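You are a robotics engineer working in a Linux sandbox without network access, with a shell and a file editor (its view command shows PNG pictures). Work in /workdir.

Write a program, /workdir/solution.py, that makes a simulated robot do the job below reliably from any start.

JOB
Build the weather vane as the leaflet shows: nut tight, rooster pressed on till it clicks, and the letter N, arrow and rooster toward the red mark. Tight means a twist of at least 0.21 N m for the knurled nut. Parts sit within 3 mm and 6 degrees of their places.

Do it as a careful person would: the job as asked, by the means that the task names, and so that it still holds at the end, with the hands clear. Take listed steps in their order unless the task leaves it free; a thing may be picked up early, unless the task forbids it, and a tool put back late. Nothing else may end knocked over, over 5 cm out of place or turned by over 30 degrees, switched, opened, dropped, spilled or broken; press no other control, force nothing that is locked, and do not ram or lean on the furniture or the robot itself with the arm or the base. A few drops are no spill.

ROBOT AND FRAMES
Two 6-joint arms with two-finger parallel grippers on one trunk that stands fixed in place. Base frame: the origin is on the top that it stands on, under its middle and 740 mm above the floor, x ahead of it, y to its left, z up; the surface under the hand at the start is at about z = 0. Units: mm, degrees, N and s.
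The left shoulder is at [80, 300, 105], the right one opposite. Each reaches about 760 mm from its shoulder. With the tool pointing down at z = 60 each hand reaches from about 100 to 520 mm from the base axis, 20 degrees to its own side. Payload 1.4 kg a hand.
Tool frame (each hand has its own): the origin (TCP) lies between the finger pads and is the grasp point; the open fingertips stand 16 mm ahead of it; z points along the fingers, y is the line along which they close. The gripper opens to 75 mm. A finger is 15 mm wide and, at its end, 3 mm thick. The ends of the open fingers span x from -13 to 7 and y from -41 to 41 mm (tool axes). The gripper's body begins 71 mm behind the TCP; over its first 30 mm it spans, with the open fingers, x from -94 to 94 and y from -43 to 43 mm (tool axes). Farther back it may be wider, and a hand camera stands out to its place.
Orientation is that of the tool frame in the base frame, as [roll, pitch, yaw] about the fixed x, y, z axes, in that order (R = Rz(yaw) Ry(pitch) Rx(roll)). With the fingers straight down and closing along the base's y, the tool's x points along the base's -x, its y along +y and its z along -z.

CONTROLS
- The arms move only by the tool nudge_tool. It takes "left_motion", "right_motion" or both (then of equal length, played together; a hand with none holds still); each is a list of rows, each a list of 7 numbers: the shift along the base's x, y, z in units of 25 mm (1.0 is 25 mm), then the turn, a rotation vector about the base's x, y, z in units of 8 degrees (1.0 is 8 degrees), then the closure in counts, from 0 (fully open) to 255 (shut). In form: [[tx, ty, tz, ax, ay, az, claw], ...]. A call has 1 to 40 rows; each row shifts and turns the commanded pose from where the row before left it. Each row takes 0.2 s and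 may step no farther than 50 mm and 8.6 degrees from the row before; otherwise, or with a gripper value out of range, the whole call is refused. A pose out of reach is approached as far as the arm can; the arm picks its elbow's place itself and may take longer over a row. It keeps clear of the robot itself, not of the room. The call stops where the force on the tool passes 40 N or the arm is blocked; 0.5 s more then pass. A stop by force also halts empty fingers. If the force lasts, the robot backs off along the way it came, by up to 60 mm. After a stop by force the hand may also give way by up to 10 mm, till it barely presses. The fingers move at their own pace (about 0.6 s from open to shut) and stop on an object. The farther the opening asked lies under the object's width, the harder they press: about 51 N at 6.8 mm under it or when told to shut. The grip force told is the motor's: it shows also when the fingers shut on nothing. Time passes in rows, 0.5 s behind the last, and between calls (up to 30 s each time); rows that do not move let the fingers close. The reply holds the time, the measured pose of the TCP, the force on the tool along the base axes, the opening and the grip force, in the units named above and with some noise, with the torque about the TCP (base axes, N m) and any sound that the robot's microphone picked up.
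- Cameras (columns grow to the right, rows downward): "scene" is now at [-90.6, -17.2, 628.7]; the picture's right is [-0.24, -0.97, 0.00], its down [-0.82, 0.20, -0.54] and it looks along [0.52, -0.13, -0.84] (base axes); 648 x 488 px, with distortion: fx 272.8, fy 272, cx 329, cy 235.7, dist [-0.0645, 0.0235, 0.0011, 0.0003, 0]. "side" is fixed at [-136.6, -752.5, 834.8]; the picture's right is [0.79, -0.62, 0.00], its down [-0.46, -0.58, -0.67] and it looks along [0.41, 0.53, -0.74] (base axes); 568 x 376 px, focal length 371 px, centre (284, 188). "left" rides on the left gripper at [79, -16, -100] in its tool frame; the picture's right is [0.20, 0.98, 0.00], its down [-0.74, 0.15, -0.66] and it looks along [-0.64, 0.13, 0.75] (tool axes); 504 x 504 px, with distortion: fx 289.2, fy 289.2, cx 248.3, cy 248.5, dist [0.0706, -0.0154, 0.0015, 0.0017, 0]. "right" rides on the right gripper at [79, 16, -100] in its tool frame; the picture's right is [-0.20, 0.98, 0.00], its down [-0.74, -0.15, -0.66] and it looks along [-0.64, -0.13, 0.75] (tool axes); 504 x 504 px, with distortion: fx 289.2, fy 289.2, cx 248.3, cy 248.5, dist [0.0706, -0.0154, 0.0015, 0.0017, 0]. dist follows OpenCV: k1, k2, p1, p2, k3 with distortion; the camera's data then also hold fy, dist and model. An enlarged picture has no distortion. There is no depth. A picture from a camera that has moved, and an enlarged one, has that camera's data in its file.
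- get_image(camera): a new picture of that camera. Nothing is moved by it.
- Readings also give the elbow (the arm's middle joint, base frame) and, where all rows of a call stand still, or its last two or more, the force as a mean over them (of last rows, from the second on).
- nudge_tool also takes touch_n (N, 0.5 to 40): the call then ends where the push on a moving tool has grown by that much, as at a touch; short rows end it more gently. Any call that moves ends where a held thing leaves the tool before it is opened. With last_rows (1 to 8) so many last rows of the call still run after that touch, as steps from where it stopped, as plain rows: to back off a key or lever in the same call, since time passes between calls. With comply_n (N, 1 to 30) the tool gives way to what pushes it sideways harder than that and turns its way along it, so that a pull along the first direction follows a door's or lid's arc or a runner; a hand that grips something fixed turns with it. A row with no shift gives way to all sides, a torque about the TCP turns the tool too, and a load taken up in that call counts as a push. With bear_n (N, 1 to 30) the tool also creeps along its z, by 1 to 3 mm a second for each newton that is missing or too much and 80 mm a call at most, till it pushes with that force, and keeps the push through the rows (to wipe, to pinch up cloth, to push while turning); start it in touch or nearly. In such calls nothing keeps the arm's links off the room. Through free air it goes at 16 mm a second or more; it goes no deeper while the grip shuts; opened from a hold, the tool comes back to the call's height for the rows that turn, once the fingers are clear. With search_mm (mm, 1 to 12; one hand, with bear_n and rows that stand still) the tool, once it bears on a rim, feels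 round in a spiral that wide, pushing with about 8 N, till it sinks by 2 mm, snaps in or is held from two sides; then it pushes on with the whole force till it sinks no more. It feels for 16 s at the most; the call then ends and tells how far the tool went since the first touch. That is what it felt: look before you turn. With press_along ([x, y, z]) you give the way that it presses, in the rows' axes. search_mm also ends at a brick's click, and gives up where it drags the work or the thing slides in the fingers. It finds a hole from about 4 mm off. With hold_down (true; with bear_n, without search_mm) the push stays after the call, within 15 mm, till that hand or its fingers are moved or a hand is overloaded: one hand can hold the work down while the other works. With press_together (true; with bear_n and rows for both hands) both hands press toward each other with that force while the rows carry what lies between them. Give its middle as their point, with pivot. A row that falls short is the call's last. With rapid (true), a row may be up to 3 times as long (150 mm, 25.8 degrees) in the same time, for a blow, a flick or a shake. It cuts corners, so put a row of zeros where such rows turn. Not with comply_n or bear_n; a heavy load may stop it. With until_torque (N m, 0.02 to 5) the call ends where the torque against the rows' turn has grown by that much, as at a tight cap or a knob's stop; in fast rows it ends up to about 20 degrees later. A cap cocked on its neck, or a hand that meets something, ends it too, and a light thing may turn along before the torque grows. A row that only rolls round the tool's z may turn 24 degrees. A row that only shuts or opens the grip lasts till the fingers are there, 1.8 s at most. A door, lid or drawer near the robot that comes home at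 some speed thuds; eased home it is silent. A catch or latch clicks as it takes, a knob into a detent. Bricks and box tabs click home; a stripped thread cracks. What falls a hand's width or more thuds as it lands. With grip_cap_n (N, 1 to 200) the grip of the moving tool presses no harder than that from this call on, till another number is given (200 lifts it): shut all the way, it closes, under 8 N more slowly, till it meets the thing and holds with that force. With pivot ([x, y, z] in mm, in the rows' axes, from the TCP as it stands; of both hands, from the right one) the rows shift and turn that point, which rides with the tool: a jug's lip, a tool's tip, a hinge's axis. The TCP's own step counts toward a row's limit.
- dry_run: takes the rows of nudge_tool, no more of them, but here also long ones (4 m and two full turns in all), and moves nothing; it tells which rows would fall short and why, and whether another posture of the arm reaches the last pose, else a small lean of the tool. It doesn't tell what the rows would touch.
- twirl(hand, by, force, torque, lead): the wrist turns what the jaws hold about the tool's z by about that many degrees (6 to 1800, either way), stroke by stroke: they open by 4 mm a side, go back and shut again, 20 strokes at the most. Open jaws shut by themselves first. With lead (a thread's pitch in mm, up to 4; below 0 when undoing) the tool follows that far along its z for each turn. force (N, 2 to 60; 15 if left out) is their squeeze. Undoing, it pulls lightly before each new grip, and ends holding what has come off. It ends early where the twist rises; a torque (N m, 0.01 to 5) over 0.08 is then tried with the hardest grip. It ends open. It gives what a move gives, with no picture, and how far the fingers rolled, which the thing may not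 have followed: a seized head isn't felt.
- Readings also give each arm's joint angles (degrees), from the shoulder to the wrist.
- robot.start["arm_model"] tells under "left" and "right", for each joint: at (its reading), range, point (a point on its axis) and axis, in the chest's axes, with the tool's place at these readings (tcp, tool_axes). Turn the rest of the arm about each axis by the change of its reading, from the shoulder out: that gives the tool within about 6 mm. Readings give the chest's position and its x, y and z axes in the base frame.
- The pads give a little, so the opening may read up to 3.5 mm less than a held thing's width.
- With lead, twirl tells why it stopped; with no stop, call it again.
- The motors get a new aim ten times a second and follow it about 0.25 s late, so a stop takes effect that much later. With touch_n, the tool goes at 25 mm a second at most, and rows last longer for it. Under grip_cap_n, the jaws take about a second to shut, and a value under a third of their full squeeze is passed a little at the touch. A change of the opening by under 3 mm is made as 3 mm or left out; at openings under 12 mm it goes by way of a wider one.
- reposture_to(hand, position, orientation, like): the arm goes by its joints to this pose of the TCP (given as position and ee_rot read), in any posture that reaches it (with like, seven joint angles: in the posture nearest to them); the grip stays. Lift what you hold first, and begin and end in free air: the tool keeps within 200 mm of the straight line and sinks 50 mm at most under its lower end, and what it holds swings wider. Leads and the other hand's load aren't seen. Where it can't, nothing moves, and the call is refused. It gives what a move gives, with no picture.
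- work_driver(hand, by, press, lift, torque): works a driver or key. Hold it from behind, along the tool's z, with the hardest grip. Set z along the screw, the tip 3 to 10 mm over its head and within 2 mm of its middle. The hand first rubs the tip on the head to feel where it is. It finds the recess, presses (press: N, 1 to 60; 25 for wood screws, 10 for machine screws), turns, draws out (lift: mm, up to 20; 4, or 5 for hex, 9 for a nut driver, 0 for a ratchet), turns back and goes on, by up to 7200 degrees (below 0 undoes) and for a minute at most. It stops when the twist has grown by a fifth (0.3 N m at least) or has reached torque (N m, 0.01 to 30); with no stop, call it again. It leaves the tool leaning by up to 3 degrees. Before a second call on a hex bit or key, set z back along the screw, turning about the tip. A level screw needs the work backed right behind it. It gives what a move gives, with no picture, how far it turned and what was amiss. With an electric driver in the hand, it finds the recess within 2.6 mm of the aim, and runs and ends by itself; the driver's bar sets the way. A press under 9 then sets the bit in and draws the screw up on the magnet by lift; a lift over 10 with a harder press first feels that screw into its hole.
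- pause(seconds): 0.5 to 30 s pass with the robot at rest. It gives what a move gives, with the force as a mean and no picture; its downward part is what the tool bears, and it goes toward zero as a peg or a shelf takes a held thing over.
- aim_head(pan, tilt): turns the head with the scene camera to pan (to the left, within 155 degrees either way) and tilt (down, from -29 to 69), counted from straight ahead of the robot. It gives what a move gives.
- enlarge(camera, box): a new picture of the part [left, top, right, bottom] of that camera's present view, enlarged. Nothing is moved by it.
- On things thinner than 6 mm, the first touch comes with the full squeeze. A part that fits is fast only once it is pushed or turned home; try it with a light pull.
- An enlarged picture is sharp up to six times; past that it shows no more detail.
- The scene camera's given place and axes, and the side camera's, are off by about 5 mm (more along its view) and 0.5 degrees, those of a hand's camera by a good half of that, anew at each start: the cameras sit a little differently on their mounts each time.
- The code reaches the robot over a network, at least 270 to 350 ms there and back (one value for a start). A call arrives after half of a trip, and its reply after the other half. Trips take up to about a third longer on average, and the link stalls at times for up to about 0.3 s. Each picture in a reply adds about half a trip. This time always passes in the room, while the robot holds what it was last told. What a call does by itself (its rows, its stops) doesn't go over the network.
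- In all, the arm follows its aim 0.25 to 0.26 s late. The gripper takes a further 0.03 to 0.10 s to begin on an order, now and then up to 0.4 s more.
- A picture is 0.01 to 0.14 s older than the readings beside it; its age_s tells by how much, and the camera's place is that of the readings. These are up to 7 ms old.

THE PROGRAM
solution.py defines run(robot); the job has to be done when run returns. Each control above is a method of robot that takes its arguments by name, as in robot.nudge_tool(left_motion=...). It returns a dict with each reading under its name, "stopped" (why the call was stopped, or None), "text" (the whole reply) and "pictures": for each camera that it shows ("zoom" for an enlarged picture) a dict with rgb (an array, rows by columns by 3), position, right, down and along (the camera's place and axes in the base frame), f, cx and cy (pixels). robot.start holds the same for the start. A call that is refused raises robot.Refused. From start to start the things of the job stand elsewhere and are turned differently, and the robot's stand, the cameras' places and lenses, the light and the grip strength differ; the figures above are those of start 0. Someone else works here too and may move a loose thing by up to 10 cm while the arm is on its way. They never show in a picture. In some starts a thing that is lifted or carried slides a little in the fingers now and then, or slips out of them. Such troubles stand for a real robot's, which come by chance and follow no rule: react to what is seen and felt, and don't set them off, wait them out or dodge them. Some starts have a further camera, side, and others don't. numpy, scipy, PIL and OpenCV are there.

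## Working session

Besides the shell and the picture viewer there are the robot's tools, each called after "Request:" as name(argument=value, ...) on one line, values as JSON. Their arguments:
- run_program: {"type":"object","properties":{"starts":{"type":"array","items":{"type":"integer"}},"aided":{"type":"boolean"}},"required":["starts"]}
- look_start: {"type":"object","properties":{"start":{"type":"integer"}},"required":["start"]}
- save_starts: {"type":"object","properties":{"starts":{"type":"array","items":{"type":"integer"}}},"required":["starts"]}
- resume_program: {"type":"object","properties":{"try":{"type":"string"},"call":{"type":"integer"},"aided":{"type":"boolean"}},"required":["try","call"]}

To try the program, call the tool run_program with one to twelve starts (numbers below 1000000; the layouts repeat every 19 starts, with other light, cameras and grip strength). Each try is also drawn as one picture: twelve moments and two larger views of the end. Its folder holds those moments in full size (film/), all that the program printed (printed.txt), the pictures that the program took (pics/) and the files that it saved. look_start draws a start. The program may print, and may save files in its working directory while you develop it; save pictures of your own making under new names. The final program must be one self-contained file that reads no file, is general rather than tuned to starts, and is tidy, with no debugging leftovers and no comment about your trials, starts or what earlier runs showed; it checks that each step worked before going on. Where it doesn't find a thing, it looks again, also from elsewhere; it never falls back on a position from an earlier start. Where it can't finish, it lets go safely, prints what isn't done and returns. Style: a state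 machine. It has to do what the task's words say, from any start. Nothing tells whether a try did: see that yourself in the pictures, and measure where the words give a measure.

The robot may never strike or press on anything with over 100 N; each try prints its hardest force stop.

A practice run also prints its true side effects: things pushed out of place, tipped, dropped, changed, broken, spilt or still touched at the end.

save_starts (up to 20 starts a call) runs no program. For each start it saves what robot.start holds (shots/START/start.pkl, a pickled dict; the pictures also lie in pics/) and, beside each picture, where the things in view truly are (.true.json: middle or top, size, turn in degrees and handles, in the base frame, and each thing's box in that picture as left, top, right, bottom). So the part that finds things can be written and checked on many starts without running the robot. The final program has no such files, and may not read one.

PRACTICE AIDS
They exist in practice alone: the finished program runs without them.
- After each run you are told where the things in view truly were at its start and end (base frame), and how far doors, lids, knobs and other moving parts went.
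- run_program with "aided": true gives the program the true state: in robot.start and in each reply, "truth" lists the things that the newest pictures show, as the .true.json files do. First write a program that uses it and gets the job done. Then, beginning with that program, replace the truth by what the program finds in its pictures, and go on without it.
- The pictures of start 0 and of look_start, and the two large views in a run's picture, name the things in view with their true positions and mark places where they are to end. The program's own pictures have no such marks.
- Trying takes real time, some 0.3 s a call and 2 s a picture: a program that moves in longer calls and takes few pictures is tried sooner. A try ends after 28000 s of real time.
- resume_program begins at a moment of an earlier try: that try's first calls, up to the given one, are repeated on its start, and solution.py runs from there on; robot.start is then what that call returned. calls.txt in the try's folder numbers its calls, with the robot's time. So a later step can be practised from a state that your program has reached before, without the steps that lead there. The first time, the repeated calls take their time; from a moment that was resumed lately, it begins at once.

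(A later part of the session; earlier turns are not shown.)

```bash
cd /workdir && cat src/s58_search.py src/s25_parts.py && cat dev/harness.py dev/mk.sh dev/final.sh
```

```text
# ---------------------------------------------------------------- looking at things and finding them

IN_SLOT = (0.6, 0.6, 0.5, 1.5, 1.5, 2)
TIPPY = {"arrow": np.array([0, 0, 1, 3, 3, 0])}  # on the table it may rest on its hub alone or sink onto its head
REACH = 680  # from a shoulder
TALL = ("can", "leaflet")  # they seldom show whole, so the best of several pictures counts
OBSTACLES = (*TALL, "stand")
FOLDED, RAISED = (-25, 92, 70, 0, 0), (20, 45, 70, 0, 0)


def park(rig, arm, swing=40, posture=FOLDED):
    """Takes the arm up high at its own side."""
    options = np.array([(-SIDE[arm.hand] * (swing + more), *posture) for more in (0, 15, -15, 30, -30)], float)
    joints = options[np.argmax(np.minimum(rig.space(arm).clearance(options), 38))]
    if np.abs(arm.true_joints() - joints).max() > 8:
        rig.travel(arm, forward(arm.hand, joints), None if arm.load else 75)


def look(rig, camera, doubts, around=None, margin=8, least=0.55):
    """One enlarged picture of some things, each with its doubt; returns those that were seen."""
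    view = rig.picture(camera, np.vstack([thing.points() for thing in doubts]) if around is None else around, margin)
    return [thing for thing, doubt in doubts.items() if rig.observe(camera, view, thing, doubt, least)]


def facing(camera, point, yaw, tilt, distance, roll=0):
    """The tool pose at which the hand's camera has a point in good view."""
    where = tool_pose((0, 0, 0), yaw, tilt) @ spin(roll)
    return shift(*point - carry(where @ camera.seat(), unit((0, -0.3, 1)) * distance)) @ where


def bearing_of(vector):
    return np.arctan2(vector[1], vector[0]) / DEG


def go_to_see(rig, arm, points, options, costs, postures=()):
    """Takes a free hand's camera to the cheapest of the options (for facing) that shows the points, if any does."""
    camera = rig.cameras[arm.hand]
    poses = np.array([facing(camera, points.mean(0), *option) for option in options])
    joints = backward(arm.hand, poses)
    space, faces = rig.space(arm, 75, postures), rig.faces(arm)
    best, least = None, np.inf
    for k in np.argsort(costs, kind="stable"):
        if costs[k] < least and joint_room(arm.hand, joints[k]) > 7 and space.clearance(joints[k])[0] > 30:
            eye = inverse(poses[k] @ camera.seat())
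            cost = costs[k] + 4 * hidden(carry(eye, points), carry(eye, faces), 25).mean()
            if cost < least:
                best, least = poses[k], cost
    if best is not None:
        rig.travel(arm, best, 75)
        return camera


def views_of(rig, arm, points, *wishes):
    """Takes a hand's camera to views near the wished ones (yaw from straight out, tilt, distance), one after the other."""
    changes = np.vstack([grid((0, -20, 20, -45, 45), (0, -12, 12, -25, 25, 40), (0, 50, 110, 180), 0),
                         grid((-60, -30, 0, 30, 60), (0, 15, 30), (-60, 0, 60), (-100, 100))])
    for wish in wishes:
        options = changes + (*wish, 0) + (bearing_of(points.mean(0) - SHOULDER[arm.hand]), 0, 0, 0)
        if camera := go_to_see(rig, arm, points, options, norm(changes / (20, 12, 50, 30))):
            yield camera


def close_views(rig, points, *wishes):
    """Views of the points, first by the hand that is better placed for it."""
    for arm in sorted(rig.arms.values(), key=lambda arm: abs(norm(points.mean(0) - SHOULDER[arm.hand]) - 370)):
        park(rig, rig.other(arm))
        yield from views_of(rig, arm, points, *wishes)


def view_from_above(rig, points):
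    return itertools.islice(close_views(rig, points, (0, 10, 330), (0, -25, 300)), 1)


def head_on(rig, point):
    rig.note(rig.robot.aim_head(pan=float(bearing_of(point - rig.cameras["scene"].pose()[:3, 3])), tilt=45))
    return rig.cameras["scene"]


def all_views(rig, things):
    """Cameras on the table: the head's, with the arms at several places so that nothing stays behind them, and the hands'."""
    for aside in (None, (40, FOLDED), (15, RAISED), (85, FOLDED)):
        for arm in rig.arms.values() if aside else ():
            park(rig, arm, *aside)
        for pan in (-15, -60, 35):
            rig.note(rig.robot.aim_head(pan=pan, tilt=58))
            yield rig.cameras["scene"]
        for thing in things if aside else ():
            if thing.lost and thing.hint:
                thing.hint = 0
                yield from view_from_above(rig, thing.points())
    for shoulder, bearing, reach in itertools.product(SHOULDER.values(), (-80, -40, 0, 40, 80), (420, 220)):
        yield from view_from_above(rig, shoulder * (1, 1, 0) + rz(bearing)[:, 0] * reach + circle(60, 20))


def scan(rig, camera, things):
    """Searches one wide picture for things that stand on the table; each find is checked in an enlarged picture."""
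    view, eye = rig.picture(camera), camera.pose()
    maps = colour_maps(view, eye, uncovered(view, eye, rig.faces()))
    for thing in things:
        more = [np.c_[carry(other.anchor, LOOKS[name][:, :3]), LOOKS[name][:, 3:]]
                for name, other in rig.things.items() if other.parent is thing and name in LOOKS]
        free = maps * uncovered(view, eye, rig.faces())
        for score, where in candidates(view, eye, free, PATTERNS[thing.name], np.inf if thing.name in TALL else REACH, more):
            if thing.name in OBSTACLES:
                if score > max(0.7, thing.hint):
                    thing.put(None, where, ON_TABLE)
                    thing.hint = score
                break
            if score > 0.55:
                before = thing.anchor
                thing.put(None, where, ON_TABLE + TIPPY.get(thing.name, 0))
                least = 0.63 if thing.name in PARTS else 0.42 if more and score > 0.75 else 0.5
                if look(rig, camera, {thing: None}, margin=25, least=least):
                    rig.belief.loosen(thing.name, (3, 3, 0.3, 0.1, 0.1, 0.7))
                    rig.fence.admit(thing.pose()[:3, 3])
                    break
                thing.anchor, thing.lost = before, True
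            thing.suspect(where, score)


def search(rig, things, first=()):
    """Looks for lost things, with the first cameras and then from ever more places; obstacles may well be absent."""
    for count, camera in enumerate(itertools.chain(first, all_views(rig, things))):
        scan(rig, camera, [thing for thing in things if thing.lost or thing.name in TALL and count < 6])
        missing = [thing.name for thing in things if (count < 5 if thing.name in OBSTACLES else thing.lost)]
        if not missing:
            return
    raise Trouble("nowhere to be seen: " + ", ".join(missing))


def redness(view, eye, faces, base):
    """How red a picture is where the mark of a base with this pose would be, beside its white letter."""
    points = carry(eye @ base, grid((44, 46), (-14, -12, 12, 14), 14).tolist() + [(x, 0, 14) for x in (70, 72, 74)])
    points = points[view.shows(view.project(points)) & ~hidden(points, faces)]
    if len(points) < 3:
        return np.nan
    red, green, blue = np.log(sample(view.rgb, view.project(points)[None])[0] + 8.0).T
    return np.median(red - 2 * green + blue)


def calibrate(rig):
    """Learns the arms' errors by looking at the base from several sides, and makes sure on which side its red mark is."""
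    base, north = rig.things["base"], 0
    for arm in rig.arms.values():
        mounted, seen = False, 0
        park(rig, rig.other(arm))
        for camera in views_of(rig, arm, carry(base.pose(), circle(40, 20)),
                               (0, 15, 260), (-55, 15, 230), (0, 45, 220), (55, 15, 230), (0, -10, 230)):
            mounted = mounted or rig.calibrate_camera(arm)
            view = rig.picture(camera, base.points(), 15 if seen else 50)
            if rig.observe(camera, view, base, least=0.5):
                seen += 1
                eye = inverse(camera.pose())
                here, there = (redness(view, eye, carry(eye, rig.faces()), base.pose() @ spin(turn)) for turn in (0, 180))
                north += np.nan_to_num(here - there)
        if seen < 2:
            raise Trouble(f"the {arm.hand} hand's camera did not find the base")
    if north < 0:
        base.pass_to(None, spin(180))


# ---------------------------------------------------------------- the kit, the room and the hand

def outline(text):
    return np.array(text.split(), float).reshape(-1, 2)


LETTER_OUTLINES = {
    "S": outline("""-14.5 13.7 -14.5 10.3 -7 4.7 8.4 4.5 15.2 11.8 11.8 22.7 -5.8 29.1 -7 32.9 -3.1 36.5 4.1 36.5 10.5 32.4
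        13.6 33.6 14.2 36.9 6.6 42.4 -6 42.5 -13.6 35 -13.3 31 -10.6 24.3 6.7 18.2 8.4 13.7 4.8 10 -4.1 10.1 -11.1 15.1"""),
    "N": outline("""-15 5.7 -12 4.3 -9 5.7 -9 30.3 9.6 5.5 12 4.3 15 5.7 15 40.9 12 42.3 9 40.9 9 16.3 -9.6 41.1
        -12 42.3 -15 40.9"""),
    "W": outline("""-11.5 4.7 -6.8 4.7 0 21.8 6.8 4.7 11.5 4.7 20.1 40.6 17.5 42.5 14.3 41.8 8.4 16.8 2.3 32.3 -2.3 32.3
        -8.4 16.8 -14.3 41.8 -17.5 42.5 -20.1 40.6"""),
    "E": outline("""-13.2 7.6 -11.7 6.1 13.4 6.1 14.8 9.1 13.4 12.1 -7.2 12.1 -7.2 21.6 9.2 21.6 10.5 24.6 9.2 27.6 -7.2 27.6
        -7.2 37.1 13.4 37.1 14.8 40.1 13.4 43.1 -11.7 43.1 -13.2 41.6""")}
ROOSTER_BODY = outline("""-5.6 23.1 10.2 23.1 25.3 33.1 31.3 48.1 30.5 49.2 33.3 79.6 42.7 81.2 32.1 85.5 28.5 90.3
    20.5 89.2 9.6 56.3 -10.4 53.9 -20.8 76.6 -29.2 84.5 -36.4 75.9 -35.2 56 -22.4 39 -19.5 32.2""")
ROOSTER_TAIL = outline("""-20.7 76.3 -34.9 93.5 -49.7 90.7 -59.5 76.9 -57.4 73.4 -53.4 72.4 -44.8 83.9 -37.6 84.4
    -31.2 76.3 -34.4 75.1 -41.8 79.3 -44.3 78.7 -54.9 68.2 -58.5 53.6 -55.2 50.8 -51.3 51.2 -47.6 64.4 -41.8 70.2
    -33.4 64.5 -33.1 61.5 -41.6 63.3 -43.2 62 -50.2 51.5 -50.3 38.5 -46.5 36.8 -42.5 38.4 -42.4 49 -38.5 54.7
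    -28.8 51.7""")
ROOSTER_COMB = outline("18.5 86.4 15.5 96.3 22.1 91.8 23.4 100.4 28.2 89.7 33 97.4 32.3 86.5")
ROOSTER_LEG = outline("-5.4 22.4 -6.7 15.3 -4.9 4.1 -0.8 4 -2.8 15 -1 23.7")
ROOSTER_WATTLE = outline("30.6 70.8 34.1 68.1 37.4 73.3 32.3 78")
RED_MARK = outline("41 20.2 41 -20.2 81.8 0")
SHEET = pose(rx(62))
SLOTS = {"mast": shift(80, 45, 43.3), "rooster": shift(-50, 45, 26), "S": shift(-90, -45, 26), "N": shift(-30, -45, 26),
         "W": shift(30, -45, 26), "E": shift(90, -45, 26)}


def square(side):
    return rectangle(side, side)


def tenon(shape, length, width, depth, chamfer, colour):
    return shape.loft([(rectangle(length - 2 * chamfer, width - 2 * chamfer), -depth),
                       (rectangle(length, width), chamfer - depth), (rectangle(length, width), 0)], colour)


def base_shape():
    shape = Shape(2).box(169.4, 129.5, 0, 14, WOOD).box(69.6, 69.6, 14, 19, BLACK).box(25.6, 25.6, 19, 55.5, BLACK)
    for x, y in square(2):
        shape.lathe([(4.2, 14), (4.2, 15.4)], STEEL, shift(72.5 * x, 52.3 * y), False)
        shape.lathe([(4.5, 19), (4.5, 20.2)], STEEL, shift(26.2 * x, 26.2 * y), False)
    return shape.mark(square(15.6), 55.5, BLACK).mark(RED_MARK, 14, RED)


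def holder_shape():
    shape = Shape(2).box(249.4, 149.8, 0, 8, WOOD)
    for name, slot in SLOTS.items():
        length, width = {"mast": (29, 29), "rooster": (32, 24)}.get(name, (28, 24))
        shape.box(length, width, 8, slot[2, 3], WOOD, *slot[:2, 3])
    return shape.mark(square(14.3), 0, WOOD, SLOTS["mast"])


def mast_shape():
    shape = tenon(Shape(1.5), 11.6, 11.6, 32.2, 2, STEEL).lathe([(14, 0), (14, 5.2)], STEEL)
    shape.loft([(square(11.5), 5.2), (square(11.5), 126), (square(8.2), 128.3)], STEEL)
    return shape.lathe([(3.75, 128.3), (3.75, 146.6)], STEEL).lathe([(3.05, 146.6), (3.05, 173.7), (1.45, 176)], STEEL)


def cross_shape():
    shape = Shape(1.5).box(24.8, 24.8, 0, 24, BLACK).mark(square(13.3), 24, BLACK)
    for turn in (pose(rz(angle)) for angle in range(0, 360, 90)):
        shape.box(64, 7.7, 0.3, 7.6, BLACK, 44.4, frame=turn).box(17.6, 13.6, 0, 18, BLACK, 85.2, frame=turn)
        shape.mark(rectangle(14.8, 10.8, 85.2), 18, BLACK, turn)
    return shape


def letter_shape(name):
    shape = tenon(Shape(1), 10, 6, 13, 1.2, BRASS).box(29.8, 6.6, 0, 4.9, BRASS)
    return shape.prism(LETTER_OUTLINES[name], -2.95, 2.95, BRASS, UPRIGHT)


def arrow_shape():
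    shape = Shape(1.5).lathe([(10.85, 0), (10.85, 31.8)], BLACK).box(21.8, 13.6, 31.8, 46, BLACK)
    for ends in ((-64.8, -10.4), (10.4, 92.6)):
        shape.lathe([(3.8, x) for x in ends], BLACK, pose(ry(90), 24 * UP))
    shape.mark(rectangle(16.5, 8.3), 46, BLACK).prism(outline("92.6 8.2 135.5 24.1 92.6 40"), -3.7, 3.7, BLACK, UPRIGHT)
    tail = outline("-64.8 27.5 -77.8 43 -122 43 -106 24.1 -122 5.2 -77.8 5.2 -64.8 20.7")
    return shape.prism(tail, -2, 2, BLACK, UPRIGHT)


def rooster_shape():
    shape = tenon(Shape(1.5), 14, 6, 12, 1.2, COPPER).box(25.9, 7.2, 0, 4, COPPER)
    for plate, half, colour in ((ROOSTER_BODY, 3.95, COPPER), (ROOSTER_TAIL, 2.45, COPPER), (ROOSTER_LEG, 2.45, COPPER),
                                (ROOSTER_LEG + (10, 0), 2.45, COPPER), (ROOSTER_COMB, 1.85, RED), (ROOSTER_WATTLE, 1.85, RED)):
        shape.prism(plate, -half, half, colour, UPRIGHT)
    return shape


def finger_shape(gap):
    """The blades of both fingers, in the tool frame."""
    shape = Shape(1.5)
    for side in (1, -1):
        sections = []
        for z, near, far, back, thick in ((-46, 10.9, -47.5, 4, 26), (-20.2, 8.1, -31.7, 10, 5.7), (15, 4.7, -6.4, 5.9, 2.5)):
            corners = np.array([(far, 0), (near, 0), (back, thick), (far + 1, thick)]) + (0, gap / 2)
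            sections.append(((corners * (1, side))[::side], z))
        shape.loft(sections, BLACK)
    shape.sharp = shape.sharp[shape.sharp[:, 2] > -35]
    return shape


def hand_faces(hand, gap):
    """A slightly generous hull of the hand and its camera, which hides things from other cameras."""
    shape = Shape(100).box(108, 92, -105, -66, BLACK, -42).box(72, 72, -215, -105, BLACK, -44)
    shape.box(34, 34, -118, -84, BLACK, 79, 16 * SIDE[hand]).box(80, 22, -140, -112, BLACK, 28, 8 * SIDE[hand])
    for side in (1, -1):
        sections = (108, 28, -42, 13, -66), (62, 27, -19, 13, -45), (43, 7, -12, 3, -19), (15, 4, -1, 1.6, 16)
        shape.loft([(rectangle(length, width, x, side * (gap / 2 + y)), z) for length, width, x, y, z in sections], BLACK)
    return shape.faces


ARM_FACES = (Shape(100).box(95, 95, -60, 310, BLACK).faces, Shape(100).box(95, 85, -45, 280, BLACK, -48).faces,
             Shape(100).box(125, 75, -110, 20, BLACK, 30).faces)
SHAPES = {
    "base": base_shape(), "holder": holder_shape(), "mast": mast_shape(), "cross": cross_shape(),
    "sleeve": Shape(1, True).lathe([(14, 0), (14, 25)], BLACK).bore(9.3, 25, BLACK),
    "large ball": Shape(1, True).ball(28, 50.2, COPPER).bore(9.25, 50.2, COPPER),
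    "small ball": Shape(1, True).ball(20, 31.8, COPPER).bore(9.15, 31.8, COPPER),
    "nut": Shape(1, True).lathe([(15.35, 0), (15.35, 14)], BRASS).bore(4.2, 14, BRASS),
    "arrow": arrow_shape(), "rooster": rooster_shape(), **{name: letter_shape(name) for name in LETTER_OUTLINES},
    "can": Shape(50).box(250, 160, 0, 205, GREEN, 20).box(270, 40, 0, 305, GREEN, 20).box(220, 50, 20, 305, GREEN, -205),
    "leaflet": Shape(50).box(430, 305, -20, 5, WOOD, 0, 148, SHEET),
    "stand": Shape(2).box(70, 60, 0, 10, WOOD).lathe([(3, 10), (3, 32)], STEEL)}


"""Logging, overlays and checkpoints for practice runs."""
from sim2 import *
import lib,sys,os,re
class Proxy:
    def __init__(s,robot,n=0): s.r=robot;s.n=n;s.start=robot.start;s.Refused=robot.Refused;s.last=None;s.verbose=False;s.truth={}
    def __getattr__(s,name):
        def call(**kw):
            r=getattr(s.r,name)(**kw);s.n+=1
            for t in r.get('truth') or []: s.truth[TN.get(t['name'],t['name'])]=t
            if name=='nudge_tool':
                s.last=r;h='left' if 'left_motion' in kw else 'right';rows=np.array(kw[h+'_motion']);opt={k:v for k,v in kw.items() if 'motion' not in k}
                extra=r['text'].split('\n')
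                extra=' | '.join(l for l in extra if not l.startswith(('left_','right_','t:','chest','head')) and 'joints allow' not in l)
                LOG('#%d t%.1f %s n%d d%s c%d %s -> p%s F%s M%s gap%.1f/%.0f %s'%(s.n,r['t'],h[0],len(rows),np.round(rows[:,:6].sum(0)*[25,25,25,8,8,8],1),rows[-1,6],opt or '',r[h+'_position'],r.get(h+'_mean force') or r[h+'_contact_force'],r[h+'_torque'],r[h+'_finger_gap'],r[h+'_finger_force'],extra))
            return r
        return call
def LOG(*a):
    with open('log.txt','a') as f: print(re.sub(' +',' ',' '.join(map(str,a))),file=f)
def overlay(view,shape,where,faces,col,im,k=1):
    e=Edges(view,shape,where,faces,1500)
    for u in e.pixels:
        u=(u+0.5)*k-0.5;cv2.circle(im,(int(u[0]*16),int(u[1]*16)),7,col,-1,cv2.LINE_AA,4)
_M=lib.Match.__init__
CUR={'robot':None}
def _match(self,view,shape,expected,covariance,faces,*a,**k):
    t0=time.process_time();_M(self,view,shape,expected,covariance,faces,*a,**k)
    if CUR['robot'] is None: return
    name=next((n for n,s in SHAPES.items() if s is shape),'other');n=CUR['robot'].n
    if not hasattr(view,'im'): view.im=(255*(view.rgb[...,::-1]/255.)**0.75).astype(np.uint8)
    overlay(view,shape,self.pose,faces,(0,255,0) if self.found>0.55 else (0,0,255),view.im)
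    os.makedirs('ov',exist_ok=True);cv2.imwrite('ov/%04d.jpg'%n,view.im,[1,90])
    if self.count:
        os.makedirs('m',exist_ok=True)
        if not os.path.exists('m/%04d.png'%n): cv2.imwrite('m/%04d.png'%n,view.rgb[...,::-1])
        near=faces[(faces[...,2].min(1)<expected[2,3]+150)].astype(np.float32)
        pickle.dump(dict(focal=view.focal,centre=view.centre,name=name,expected=expected,covariance=covariance,faces=near,pose=self.pose,found=self.found),open('m/%04d_%s.pkl'%(n,name),'wb'))
    if self.count: LOG('   @%d %-10s found %.2f n%d off%s sd%s cpu%.1f'%(n,name,self.found,self.count,np.round(difference(self.pose,expected),1),np.round(np.sqrt(np.diag(covariance)),1),time.process_time()-t0))
lib.Match.__init__=_match
def begin(robot,n=0):
    p=CUR['robot']=Proxy(robot,n);return p
def checkpoint(rig,tag,**more):
    r=rig.robot;rig.robot=None
    pickle.dump((rig,r.n,more),open('ck_%s.pkl'%tag.replace(' ','_'),'wb'));rig.robot=r;LOG('== checkpoint',tag,'call',r.n);print('ck',tag,r.n,end='; ')
def restore(robot,path):
    rig,n,more=pickle.load(open(path,'rb'));rig.robot=begin(robot,n)
    for t in rig.things.values():
        t.shape=SHAPES[t.name]
        if not hasattr(t,'entry'): t.entry=PART[t.name].entry if t.parent else 0
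    for a in rig.arms.values():
        if not hasattr(a,'aim'): a.aim=a.read
    return rig,more
def which_start():
    return int(os.path.basename(os.getcwd()).split('start')[1].split('_')[0])

def load_match(f):
    d=pickle.load(open(f,'rb'));rgb=cv2.imread(f[:f.rindex('/')+5]+'.png')[...,::-1]
    d['view']=View(dict(right=(1,0,0),down=(0,1,0),along=(0,0,1),position=(0,0,0),f=d['focal'][0],fy=d['focal'][1],cx=d['centre'][0]+.5,cy=d['centre'][1]+.5,rgb=rgb));d['file']=f
    return d


STATES='wake survey choose find offer_arrow pick shove carry put_down set_down insert click release check tighten point finish recover give_up inspect_all hand_over'.split()
def _wrap(name):
    f=getattr(lib.Job,name)
    @functools.wraps(f)
    def g(self):
        r=self.rig.robot;part=self.todo[0].name if self.todo else '-'
        LOG('== %s %s call %d t%.0f real%.0f'%(name,part,r.n,r.last['t'] if r.last else 0,time.time()-T0))
        if name in('choose','tighten','point','recover','insert','finish'):
            self.rig.robot=None;pickle.dump((self,name,r.n),open('ck_%04d_%s_%s.pkl'%(r.n,name,part.replace(' ','')),'wb'));self.rig.robot=r
        try: nxt=f(self)
        except Exception as e:
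            LOG('!! TROUBLE',name,part,'call',r.n,repr(e))
            if part in 'NSWE' and ('nowhere' in repr(e) or self.tries>12) and not any(a.load for a in self.rig.arms.values()):
                LOG('!! SKIP',part);print('SKIP',part);return self.next_step
            if 'nowhere' in repr(e) or self.tries>12: raise RuntimeError('abort: '+repr(e))
            raise
        hs=lambda:' '.join('%s %.1f'%(n,heading(inverse(self.rig.things['base'].pose())@self.rig.things[n].pose())) for n in('mast','cross','arrow') if self.rig.things[n].bearers()[0].name=='base')
        if name=='check': LOG('SEAT',part,difference(self.rig.things[part].relative(),self.leg.berth.seat),hs())
        if name in('tighten','finish'): LOG('SEAT --',hs(),'base',self.rig.things['base'].pose()[:3,3].round(1),'%.1f'%heading(self.rig.things['base'].pose()))
        return nxt
    setattr(lib.Job,name,g)
T0=time.time()
for _n in STATES:
    if hasattr(lib.Job,_n): _wrap(_n)
def _log_fn(name,after):
    f=getattr(lib,name)
    def g(*a,**k):
        v=f(*a,**k);after(v,*a,**k);return v
    setattr(lib,name,g)
_log_fn('inspect',lambda v,rig,leg,c:LOG('OFF',leg.arm.load.name,difference(inverse(leg.berth.pose()@spin(leg.turn))@leg.arm.load.pose(),np.eye(4)),'grip',difference(leg.arm.load.relative()@leg.hold.tool,np.eye(4))))
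def _plan(l):
  if not l.berth: return LOG('PLAN shove',l.arm.hand,l.hold.width)
  LOG('PLAN',l.hold.name,l.arm.hand,'tilt',tilt_of(l.hold),'w',l.hold.width,'cost %.1f'%l.cost,'turn',l.turn,'skew',l.side and l.side[1],'->',l.berth.host and l.berth.host.name,'final' if l.berth.final else 'aloft' if l.berth.aloft else 'rest',l.berth.place()[:3,3].round())
_log_fn('reach_for',lambda *a:None)
_rf=lib.reach_for
def _reach(rig,thing,leg): _plan(leg);return _rf(rig,thing,leg)
lib.reach_for=_reach
_log_fn('plan_placing',lambda v,*a:v and _plan(v))
_sb=lib.Site.best
def _best(s,r):
    keep,CUR['robot']=CUR['robot'],None;v=_sb(s,r);CUR['robot']=keep
    if keep:
        view,eye,faces,_=s.sights[-1];im=view.rgb[...,::-1].copy();overlay(view,s.shape,eye@v[1],faces,(255,0,0),im);os.makedirs('ov',exist_ok=True);cv2.imwrite('ov/%04d.jpg'%keep.n,im)
        LOG('HUNT site call',keep.n,len(s.sights),s.spot.round(),'%.2f'%v[0],v[1][:3,3].round(),'up',v[1][2,:3],'yaw %.0f'%heading(v[1]))
    return v
lib.Site.best=_best
_log_fn('make_sure',lambda v,rig,part,w:LOG('HUNT sure',v,rig.things[part.name].pose()[:3,3].round(1),'up',rig.things[part.name].pose()[2,:3],'low %.1f'%rig.things[part.name].points()[:,2].min()))
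_log_fn('look_at_load',lambda v,rig,arm:LOG('LOAD',v,rig.belief[arm.load.name]))
_log_fn('plan_strokes',lambda v,rig:LOG('PLAN strokes',v[0].hand,tilt_of(v[1]),v[2:]))
_log_fn('heading_on_base',lambda v,rig,t:LOG('HEADING %s %.1f'%(t.name,v),'call',rig.robot.n))
def _wl(name):
    f=getattr(lib.Wrench,name)
    def g(s,*a):
        v=f(s,*a);LOG('NUT',name,v,s.nut.relative()[:3,3],'Mz %.2f'%s.arm.torque[2]);return v
    setattr(lib.Wrench,name,g)
_wl('look');_wl('pull')
def devrun(robot,ck=None,only=None):
    if ck:
        job,name,n=pickle.load(open(ck,'rb'));job.rig.robot=begin(robot,n)
        for t in job.rig.things.values(): t.shape=SHAPES[t.name]
        job.todo=[PARTS[p.name] for p in job.todo]
        for k,v in dict(tries=0,shunned=[],hitches=0,spot=None).items():
            if not hasattr(job,k): setattr(job,k,v)
        if not hasattr(job.rig,'random'): job.rig.random=np.random.default_rng(0)
        if not hasattr(job.rig,'clicked'): job.rig.clicked=False
        job.home=job.choose
    else: job,name=lib.Job(begin(robot)),'wake'
    if only: job.todo=[PARTS[n] for n in only]
    try: job.run(getattr(job,name))
    except Exception:
        import traceback;print(traceback.format_exc()[-1500:]);LOG(traceback.format_exc())
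    print('base %.1f'%heading(job.rig.things['base'].pose()),'calls',job.rig.robot.n,'real %d'%(time.time()-T0))
#!/bin/bash
# mk.sh [checkpoint path] : writes the dev stub
if [ -z "$1" ]; then cp /workdir/dev/sol_dev.py /workdir/solution.py; else
cat > /workdir/solution.py <<EOT
import sys;sys.path.insert(0,'/workdir/dev')
from harness import *
def run(robot):
    devrun(robot,'$(realpath $1)')
EOT
fi
#!/bin/bash
cd /workdir && cat src/s*.py > solution.py && python3 -c "import ast,sys;ast.parse(open('solution.py').read())" && python3 -c "import time;t=time.time();import solution;print('import %.1fs'%(time.time()-t))"; rm -rf __pycache__
```

```bash
cd /workdir && cat src/s55_grips.py
```

```text
# ---------------------------------------------------------------- the leaflet's steps and how each part can be held

ANY_TURN = range(0, 360, 15)
QUARTERS = (0, 90, 180, 270)
MAST_TIP = 176
SIDEWAYS = (82, 90, 104, 118, 132, -48, -62, -76, -90, -104)  # tilts for parts that lie on their side
STANDOFF = shift(z=-50)
HOVER = 12  # how far over its berth a part is brought
DETOUR, HAND_OVER = 2, 3  # the costs of setting a part down on its way, and of passing it from hand to hand


class Hold:
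    """A grip on a part: the tool's pose in the part's frame, the part's width there, and how unwelcome the grip is.

    Only a firm hold will do for putting the part in its final place.
    """
    further = 0  # how far the fingertips are sent on before they shut, to be sure that they are down on the ground

    def __init__(self, name, tool, width, spare, cost, firm):
        self.name, self.tool, self.width, self.cost, self.firm = name, tool, width, cost, firm
        self.opening = min(width + spare, 75)

    def tightness(self):
        """The cost of how near the open hand comes to the part itself; it is infinite where they would touch."""
        points = as_balls(carry(inverse(self.tool), SHAPES[self.name].hull(4)), 0)
        hand, body = (gaps(balls, points).min() for balls in (hand_balls("right", self.opening), BODY_BALLS))
        return max(1 - body / 22, 0) ** 2 if hand > 1.5 and body > 7 else np.inf

    @functools.lru_cache(None)
    def shortfall(self, height):
        """How far above its seat, at this height on the mast, the hand has to stop before its palm meets the tip."""
        balls = place_balls(self.tool[:3, 3] + height * UP, self.tool[:3, :3], BODY_BALLS)
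        rises = np.arange(0, 200, 2)
        apart = SHAPES["mast"].solids[-1].distance(balls[:, :3] + rises[:, None, None] * UP) - balls[:, 3]
        return rises[np.argmax(apart.min(1) > 4)]


def holds(name, centres, yaws, tilts, aheads, width, spare=24, best=35, cost=0.0, firm=True, slant=0):
    """A family of holds; the first centre, the first depth and the best tilt are the most welcome."""
    return [Hold(name, pose(ry(slant), centre) @ tool_pose((0, 0, 0), yaw, tilt) @ shift(z=-ahead), width, spare,
                 cost + 0.1 * k + 0.15 * n + abs(abs(tilt) - best) / 80, firm)
            for k, centre in enumerate(centres) for yaw in yaws for tilt in tilts for n, ahead in enumerate(aheads)]


def heights(*zs, x=0.0):
    return [(x, 0, z) for z in zs]


def all_round(thickness, face, *spans):
    """Families of holds from any side for a flat part that has fallen: by its faces at a point, or across a span.

    A span is a middle (x, z), a width and its slant from level; the fingertips stay just clear of what the part lies on.
    """
    yield [face], (0, 180), range(-165, 181, 15), (4, 12, 20), thickness, 14, 30, 2, False
    for (x, z, width, slant), tilt in itertools.product(spans, range(-165, 181, 15)):
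        cosine, sine = np.abs(rz(tilt)[:2, 0])
        aheads = [15 + (clear - thickness / 2 + 6 * cosine) / sine for clear in (1.4, 2.6)] if sine > 0.7 else [10]
        yield [(x, 0, z)], (90, 270), [tilt], aheads, width, 12, 90, 2, True, slant


def end_to_end(height, ahead):
    """Families of holds on the two ends of a round part that lies on its side."""
    return [(heights(height / 2), [90], [0], [ahead], height, 18, 0, 3, False, 90)]


def resting(shape, rot):
    """A shape's pose when it lies on the table like this, with its middle over the origin."""
    points = shape.hull(2) @ rot.T
    return pose(rot, -np.r_[(points.min(0) + points.max(0))[:2] / 2, points[:, 2].min()])


class Part:
    """A step of the leaflet: the part goes to its seat on the host, which it first meets at the entry height above it.

    It looks the same at the given turns, and after a fall it lies tipped by one of the given angles. In its slot on the
    holder it has so much play that the fingers may meet it at one of the skews, and turn it as they shut.
    The awkward holds are kept for when it has fallen.
    """

    def __init__(self, name, host, seat, entry, same, tipped, *families, awkward=(), skews=()):
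        self.name, self.host, self.seat, self.entry, self.same, self.skews = name, host, seat, entry, same, skews
        self.holds, self.awkward = ([hold for family in some for hold in holds(name, *family)] for some in (families, awkward))
        for hold in self.awkward:
            hold.further = 4
        self.rests = [resting(SHAPES[name], rx(angle)) for angle in tipped]
        self.size = max(norm(carry(rest, SHAPES[name].hull())[:, :2]).max() for rest in self.rests)
        self.colour = int(SHAPES[name].sharp[0, 12])
        ends = [np.eye(4)] + [pose(rx(180), SHAPES[name].hull()[:, 2].max() * UP)] * SHAPES[name].round
        self.symmetries = np.array([end @ spin(turn) for end in ends for turn in same])


def on_mast(name, height, same, tipped, *families, awkward=()):
    return Part(name, "mast", shift(z=height), MAST_TIP - height, same, tipped, *families, awkward=awkward)


def on_cross(name, bearing, turn, edges, same=(0,)):
    """A letter is held by its faces or by its edges, which lie at these two places along it."""
    return Part(name, "cross", spin(bearing) @ shift(85.2, 0, 18) @ spin(turn - bearing), 13, same, (90, -90),
                (heights(22, 16), (0, 180), range(-20, 72, 4), (4, 9), 6, 24, 30),
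                (heights(17, x=np.mean(edges)), (90, 270), range(-20, 72, 4), (6, 10), np.ptp(edges), 15, 33, 0.3),
                awkward=all_round(6.2, (0, 0, 22), (0, 4, 29.8, 0), (0, -8.5, 10, 0), (np.mean(edges), 36, np.ptp(edges), 0),
                                  (14.5, 21.3, 42.3, 90), (-14.5, 21.3, 42.3, 90)))


TILTS = [*range(-30, 76, 4), *SIDEWAYS]
PARTS = {part.name: part for part in (
    Part("mast", "base", shift(z=55.5), 32, QUARTERS, [93.7],
         (heights(60, 45, 75, 90, 105), [0], range(24, 92, 4), (0, 10), 12, 28, 62),
         awkward=[(heights(50, 80, 110), [0], (*SIDEWAYS[1:], -118), (10, 13), 12, 18, 62, 1)]),
    on_mast("sleeve", 5, ANY_TURN, (0, 90), (heights(16), [0], TILTS, [5], 28), awkward=end_to_end(25, 8)),
    on_mast("large ball", 30, ANY_TURN, (0, 35, 55, 72, 90), (heights(25), [0], TILTS, [3], 56), awkward=end_to_end(50.2, 0)),
    on_mast("cross", 80, QUARTERS, (0, 180), (heights(18), [0], TILTS, [11], 24.8),
            ([(45, 0, 4), (64, 0, 4)], (0, 180), (0, 20, 40, 140, 160, 180, 200), [11], 7.7, 24, 20, 1, False)),
    on_cross("S", 180, 0, (-14.9, 15)), on_cross("N", 0, 0, (-15, 15)),
    on_cross("W", 90, 90, (-20.2, 20.2), (0, 180)), on_cross("E", 270, 90, (-13.2, 14.8)),
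    on_mast("small ball", 104, ANY_TURN, (0, 48, 70, 90), (heights(16), [0], TILTS, [5], 40), awkward=end_to_end(31.8, 2)),
    on_mast("nut", 142, ANY_TURN, (0, 90), (heights(9), [0], TILTS, [12], 30.7, 24, 30), awkward=end_to_end(14, 8)),
    on_mast("arrow", 150, (0,), (0, 90, -90), (heights(39), (90, 270), TILTS, [9], 21.8, 24, 40),
            (heights(22), (0, 180), TILTS, [6], 21.7, 24, 30, 0.3),
            ([(55, 0, 24), (-48, 0, 24)], (0, 180), range(-30, 50, 10), [6], 7.6, 24, 20, 1, False),
            awkward=all_round(7.6, (70, 0, 24), (40, 24, 7.6, 90), (-35, 24, 7.6, 90), (85, 24, 7.6, 90), (-95, 24, 37.8, 90))),
    Part("rooster", "arrow", shift(z=46), 12, (0,), (90, -90),
         (heights(40, 33, 47, 27), (0, 180), range(22, 80, 2), (4, 9, 14), 8, 24, 50),
         ([(23, 0, 70), (-27, 0, 72)], (0, 180), range(-20, 70, 10), [8], 8, 24, 30, 1, False),
         awkward=all_round(7.9, (0, 0, 40), (22.1, 64, 19.5, 12), (0, 39, 32, 90), (0, -7, 14, 0), (0, 3, 25.9, 0)),
         skews=(-8, -4, 4, 8)))}


# ---------------------------------------------------------------- choosing arm, hold and way

class Berth:
    """Where a part can be put: a seat on a host (None is the table), met at the entry height, with its turns' costs.

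    A part that is not to stand upright there has a rest. At a berth that is aloft, the other hand takes it over.
    """

    def __init__(self, host, seat, entry, turns, final=False, rest=np.eye(4), aloft=False):
        self.host, self.seat, self.entry, self.turns = host, seat, entry, turns
        self.final, self.rest, self.aloft = final, rest, aloft

    def pose(self):
        return self.host.pose() @ self.seat if self.host else self.seat

    def place(self, turn=0):
        """The pose of a part that has been put here."""
        return self.pose() @ spin(turn) @ self.rest

    def threaded(self):
        return self.host is not None and self.host.name == "mast"

    def mouth(self):
        """The height over the seat at which the host ends."""
        return self.entry if self.threaded() else 0

    def shortfall(self, hold):
        return hold.shortfall(self.seat[2, 3]) if self.threaded() else 0

    def deep_enough(self, hold):
        """The height over the seat from which a part that is let go finds the rest of its way."""
        if self.threaded():
            return max(self.shortfall(hold) + 8, min(self.entry - 24, 45) * SHAPES[hold.name].round)
        return 0.5 * self.entry

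    def receive(self, thing, turn):
        """The thing has been put here; a turn that makes no difference to it is left out."""
        seat = self.seat if self.host and turn in PARTS[thing.name].same else self.seat @ spin(turn)
        thing.put(self.host, seat @ self.rest, (0.5, 0.5, 0.7, 1.2, 1.2, 2.5) if self.host else ON_TABLE, self.entry)


class End:
    """One end of a carry for one arm: for each hold, the ways (lists of tool poses) by which that end can be served."""

    def __init__(self, arm, space, holds, turns, ways, costs, spare=None, least=3.5):
        self.space, self.holds, self.turns, self.spare, self.least, self.known = space, holds, list(turns), spare, least, {}
        self.joints, room = backward(arm.hand, ways), arm.room(ways).min(-1)
        twisted = np.square(self.joints[..., 4:] / 100).sum(-1).max(-1)
        self.costs = np.where(room > least, costs + 2 * np.maximum(1 - room / 18, 0) ** 2 + 0.5 * twisted, np.inf)
        self.bounds = self.costs.min(1)

    def best(self, k):
        """The least cost for a hold, now with clearance, and the turn that has it."""
        if k not in self.known:
            hold, best = self.holds[k], (np.inf, None)
            for n in np.argsort(self.costs[k]):
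                if self.costs[k, n] < best[0] - 0.05 and self.costs[k, n] + hold.tightness < best[0] - 0.05:
                    gap = hold.opening if self.spare is None else min(hold.width + self.spare, 75)
                    clear = self.space.clearance(self.joints[k, n], gap, 4).min()
                    cost = self.costs[k, n] + hold.tightness + 2 * max(1 - clear / 20, 0) ** 2
                    if clear > self.least and cost < best[0]:
                        best = cost, self.turns[n]
            self.known[k] = best
        return self.known[k]

    def varied(self, count=None):
        """The best among so many first holds as (cost, hold, turn), without those that are much like a better one."""
        kept = []
        for cost, k in sorted((self.best(k)[0] + hold.cost, k) for k, hold in enumerate(self.holds[:count])):
            if cost < np.inf and all(norm(difference(self.holds[k].tool, other.tool)) > 14 for _, other, _ in kept):
                kept.append((cost, self.holds[k], self.best(k)[1]))
        return kept


def approach(grips):
    return [grips @ STANDOFF, grips @ shift(z=-22), grips]


def pick_end(arm, space, part, holds, where, entry, costs):
    """The turns of this end are sides: a frame in which the part looks the same, and a skew."""
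    sides = list(itertools.product(part.symmetries, (0, *part.skews) if entry > 0 else [0]))
    frames = np.array([where @ symmetry @ spin(skew) for symmetry, skew in sides])
    grips = frames @ np.array([hold.tool for hold in holds])[:, None]
    ways = np.stack([*approach(grips), shift(z=entry + 10) @ grips], 2)
    return End(arm, space, holds, sides, ways, np.add(costs, [abs(skew) / 6 for _, skew in sides]))


def place_end(arm, space, holds, berth, least=3.5):
    goals = about(berth.pose(), berth.turns, berth.rest @ np.array([hold.tool for hold in holds])[:, None])
    shortfalls = np.array([[berth.shortfall(hold)] for hold in holds])
    low, high = goals.copy(), shift(z=berth.entry + 10) @ goals
    low[..., 2, 3] += shortfalls
    ways = np.stack([high, (low + high) / 2, low, low @ shift(z=-35)], 2)
    unfit = np.array([[np.inf if berth.final and not hold.firm else 0] for hold in holds])
    return End(arm, space, holds, berth.turns, ways, shortfalls / 25 + unfit + list(berth.turns.values()), 12, least)


class Leg:
    """One carry: which arm takes the part, with which hold, from which side, to which berth and at which turn there."""

    def __init__(self, cost=np.inf, arm=None, hold=None, side=None, berth=None, turn=0):
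        self.cost, self.arm, self.hold, self.side, self.berth, self.turn = cost, arm, hold, side, berth, turn


def price(leg):
    return leg.cost


def best_leg(picks, places, berth, limit=np.inf):
    """The cheapest carry between two ends, each given for both arms; its cost is infinite if none is under the limit."""
    best = Leg()
    options = [(pick.bounds[k] + places[arm].bounds[k] + hold.cost, arm.hand, k, arm, hold)
               for arm, pick in picks.items() for k, hold in enumerate(pick.holds)]
    for bound, _, k, arm, hold in sorted(options):
        if bound >= min(best.cost, limit):
            break
        first, side = picks[arm].best(k)
        if first + places[arm].bounds[k] + hold.cost < min(best.cost, limit):
            second, turn = places[arm].best(k)
            if first + second + hold.cost < min(best.cost, limit):
                best = Leg(first + second + hold.cost, arm, hold, side, berth, turn)
    return best


def table_places(rig, thing, rest):
    """Clear places for a part with this rest on the table, the best first."""
    solids, points = rig.solids(thing) + STAND, carry(rest, thing.shape.hull(15))
    same = PARTS[thing.name].same if lean(rest) < 1 else (0,)
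    found = []
    for spot, turn in itertools.product(grid(range(220, 580, 50), range(-500, 501, 50), 0), range(0, 360 // len(same), 30)):
        seat = pose(rz(turn), spot)
        if (clear := min(solid.distance(carry(seat, points)).min() for solid in solids)) > 25:
            cost = norm(spot - rig.things["base"].pose()[:3, 3] / 2 - (150, 0, 0)) / 8 - min(clear, 70)
            found.append((cost, Berth(None, seat, 0, dict.fromkeys(same, 0), rest=rest)))
    return [berth for _, berth in sorted(found, key=lambda entry: entry[0])[:80]]


def resting_places(rig, part):
    """Berths at which a part can be stood up, to be taken again in another way."""
    holder = rig.things["holder"]
    if part.name in LETTER_OUTLINES:
        return [Berth(holder, SLOTS["mast"] @ spin(turn), 13, {0: 0}) for turn in ANY_TURN]
    if part.name in SLOTS:
        return [Berth(holder, SLOTS[part.name], part.entry, {turn: 0}) for turn in (0, 180)]
    return table_places(rig, rig.things[part.name], np.eye(4))


def lying_places(rig, part):
    for rest in part.rests:
        if abs(lean(rest) - 90) < 5:
            yield from table_places(rig, rig.things[part.name], rest)


@functools.lru_cache
def meeting_poses(hand):
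    """Poses at which a hand may hold a part out to the other hand."""
    options = grid((190, 260, 330, 400), (-110, -40, 30), (150, 220, 290), (20, 50, 80, 110), (15, 40, 65), (0, -45, 45, -90, 90))
    return np.array([tool_pose((x, y * SIDE[hand], z), yaw * SIDE[hand], tilt) @ spin(roll)
                     for x, y, z, yaw, tilt, roll in options])


def meeting(giver, taker, given, taken, solids):
    """The cost and the part's pose of the best place where the two hands can hold it like this at the same time."""
    tools = meeting_poses(giver.hand)
    places = tools @ inverse(given.tool)
    grips = np.stack(approach(places @ taken.tool), 1)
    room = np.minimum(giver.room(tools), taker.room(grips).min(1))
    costs = np.where(room > 8, 2 * np.maximum(1 - room / 35, 0) ** 2 + 0.3 * (1 - places[:, 2, 2]), np.inf)
    load = as_balls(carry(inverse(given.tool), SHAPES[given.name].hull(10)), 3)
    space = Space(giver.hand, given.opening, solids, load=load, floor=LOW_THINGS)
    for k in np.argsort(costs)[:min(np.isfinite(costs).sum(), 120)]:
        joints = backward(giver.hand, np.array(approach(tools[k])))
        if space.clearance(joints).min() > 25:
            other = Space(taker.hand, taken.opening, solids, joints[2:], other_gap=given.width)
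            if other.clearance(backward(taker.hand, grips[k])).min() > 9:
                return costs[k], places[k]
    return np.inf, None


def hands_apart(given, taken):
    """The distance between two hands that hold the same part, the second one with its fingers open."""
    first, second = (place_balls(hold.tool[:3, 3], hold.tool[:3, :3], hand_balls("right", gap))
                     for hold, gap in ((given, given.width), (taken, taken.opening)))
    return gaps(first, second).min()


def best_hand_over(rig, picks, places, solids, limit=np.inf):
    """The cheapest carry to a place in the air from which the other hand brings the part to the second end."""
    best = Leg()
    for giver, pick in picks.items():
        taker, usual = rig.other(giver), len(PARTS[pick.holds[0].name].holds)
        pairs = [(first + second + HAND_OVER, given, side, taken) for (first, given, side), (second, taken, _)
                 in itertools.product(pick.varied(), places[taker].varied(usual)) if hands_apart(given, taken) > 13]
        for cost, given, side, taken in sorted(pairs, key=lambda pair: pair[0])[:40]:
            more, where = meeting(giver, taker, given, taken, solids) if cost + 0.5 < limit else (np.inf, None)
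            if cost + more < limit:
                berth = Berth(None, shift(*where[:3, 3] - HOVER * UP), 0, {0: 0}, rest=pose(where[:3, :3]), aloft=True)
                best, limit = Leg(cost + more, giver, given, side, berth), cost + more
    return best


class Way:
    """Plans how a part gets from where it is to a berth; holds like those of the shunned legs are avoided."""

    def __init__(self, rig, part, shunned):
        self.rig, self.part, self.shunned, thing = rig, part, shunned, rig.things[part.name]
        fallen = thing.parent is None and (lean(thing.pose()) > 10 or part.name in SLOTS)
        self.holds = part.holds + part.awkward if fallen else part.holds
        if isinstance(giver := thing.parent, Arm):
            taker = rig.other(giver)
            beside = Space(taker.hand, 75, self.solids(), [giver.true_joints()], other_gap=giver.gap)
            self.source = self.picks(self.holds, thing.pose(), -10, {taker: beside})
        else:
            self.source = self.picks(self.holds, thing.pose(), thing.entry, self.spaces())

    def solids(self):
        return self.rig.solids(self.rig.things[self.part.name])

    def spaces(self):
        return {arm: Space(arm.hand, 75, self.solids()) for arm in self.rig.arms.values()}

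    def picks(self, holds, where, entry, spaces):
        def dislike(arm, hold):
            return 2 * sum(leg.arm is arm and norm(difference(leg.hold.tool, hold.tool)) < 14 for leg in self.shunned)

        return {arm: pick_end(arm, space, self.part, holds, where, entry, [[dislike(arm, hold)] for hold in holds])
                for arm, space in spaces.items()}

    def places(self, berth):
        return {arm: place_end(arm, space, self.holds, berth) for arm, space in self.spaces().items()}

    def first_leg(self, goal, limit=np.inf):
        """A carry straight to the goal or, where that is much easier, to a rest or the other hand; it costs the whole way."""
        target = self.places(goal)
        best, least = best_leg(self.source, target, goal, limit), min(end.bounds.min() for end in target.values())
        if least == np.inf:
            return best
        for berth in resting_places(self.rig, self.part):
            if (spare := min(best.cost - 0.1, limit) - DETOUR) < least + 0.5:
                break
            if (first := best_leg(self.source, self.places(berth), berth, spare - least)).arm:
                onward = self.picks(self.part.holds, berth.place(), berth.entry, self.spaces())
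                first.cost += DETOUR + best_leg(onward, target, goal, spare - first.cost).cost
                best = min(best, first, key=price)
        if min(best.cost, limit) > least + HAND_OVER + 1.5:
            best = min(best, best_hand_over(self.rig, self.source, target, self.solids(), min(best.cost, limit)), key=price)
        return best

    def legs(self, goal):
        """The first leg to the goal; then those by which the part is at least stood up, or laid in the open."""
        yield self.first_leg(goal)
        if not any(end.varied() for end in self.source.values()):
            return
        berths = resting_places(self.rig, self.part)
        yield from (best_leg(self.source, self.places(berth), berth) for berth in berths)
        for berth in berths[:12:3] + berths[1:2]:
            yield best_hand_over(self.rig, self.source, self.places(berth), self.solids())
        yield from (best_leg(self.source, self.places(berth), berth) for berth in lying_places(self.rig, self.part))

    def next_leg(self, goal):
        return next((leg for leg in self.legs(goal) if leg.arm), None)


def openness(solids, spots):
    """How wide a cone over each of these spots is free for a hand; 1 is open ground."""
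    rises = np.array([25, 55, 100, 140])
    return np.min([solid.distance(spots[:, None] + rises[:, None] * UP) / rises for solid in solids], (0, 2)).clip(max=1)


def shoves(rig, thing):
    """Pushes that take a part toward open ground, drawn at random: cost, the tool's first pose, its gap, and the shift."""
    points, solids = carry(thing.pose(), thing.shape.hull(3)), rig.solids(thing) + STAND
    middle, lengths = np.r_[points.mean(0)[:2], 0], np.arange(0, 121, 10)
    for frame in (pose(rz(bearing), middle) for bearing in range(0, 360, 10)):
        shifts, local = lengths[:, None] * frame[:3, 0], carry(inverse(frame), points)
        clear = np.min([solid.distance(points + shifts[:, None] + 2 * UP) for solid in solids], (0, 2))
        spots = middle + shifts + points[:, 2].min() * UP
        gains = openness(solids, spots) + lengths / 1500 - shoulder_distance(spots).clip(450) / 500
        useful = np.flatnonzero(np.cumprod(clear > min(clear[0] - 1, 0)) * (gains > gains[0] + 0.04))
        lane = local[np.abs(local[:, 1]) < 9]
        rear = lane[lane[:, 0] < lane[:, 0].min() + 8].min(0) * (1, 0, 1)
        for k in rig.random.choice(useful, 500) if len(useful) else ():
            yaw, sway = rig.random.uniform(0, 360), rig.random.normal(size=3) * (18, 18, 0)
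            tool, gap = pose(from_rotvec(sway)) @ tool_pose((0, 0, 0), yaw), 16 if abs(wrap(yaw, 180)) < 25 else 0
            tips = carry(tool, grid((-8, 5.5), (-gap / 2 - 3, gap / 2 + 3), 15.5))
            at = rear + (-6, 0, rig.random.uniform(1.5, 3.5)) - (tips[:, 0].max(), tips[:, 1].mean(), tips[:, 2].min())
            yield norm(sway) / 300 - gap / 100 + gains[0] - gains[k], frame @ shift(*at) @ tool, gap, shifts[k]


def plan_shove(rig, thing):
    """A leg that puts the fingertips behind a part, and the shift by which they push it, if there is any."""
    spaces = {arm: Space(arm.hand, 75, rig.solids(thing)) for arm in rig.arms.values()}
    for (_, tool, gap, push), arm in itertools.product(sorted(shoves(rig, thing), key=lambda shove: shove[0]), spaces):
        way = np.array(approach(tool) + [shift(*push * share) @ tool for share in (0.25, 0.5, 0.75, 1)])
        if arm.room(way).min() > 5 and spaces[arm].clearance(backward(arm.hand, way), gap, 4).min() > 4:
            hold = Hold(thing.name, inverse(thing.pose()) @ tool, gap, 0, 0, False)
            if hold.tightness < np.inf:
                return Leg(0, arm, hold, (np.eye(4), 0)), push


def plan_placing(rig, leg, berths):
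    """The leg once more, for the hold as it has turned out, to the first of the berths that is in reach, if any is."""
    arm, hold = leg.arm, copy.copy(leg.hold)
    hold.tool = inverse(arm.load.relative())
    space = Space(arm.hand, 75, rig.solids(arm.load))
    for berth in berths:
        cost, turn = place_end(arm, space, [hold], berth, -1).best(0)
        if turn is not None:
            return Leg(cost, arm, hold, None, berth, turn)
```

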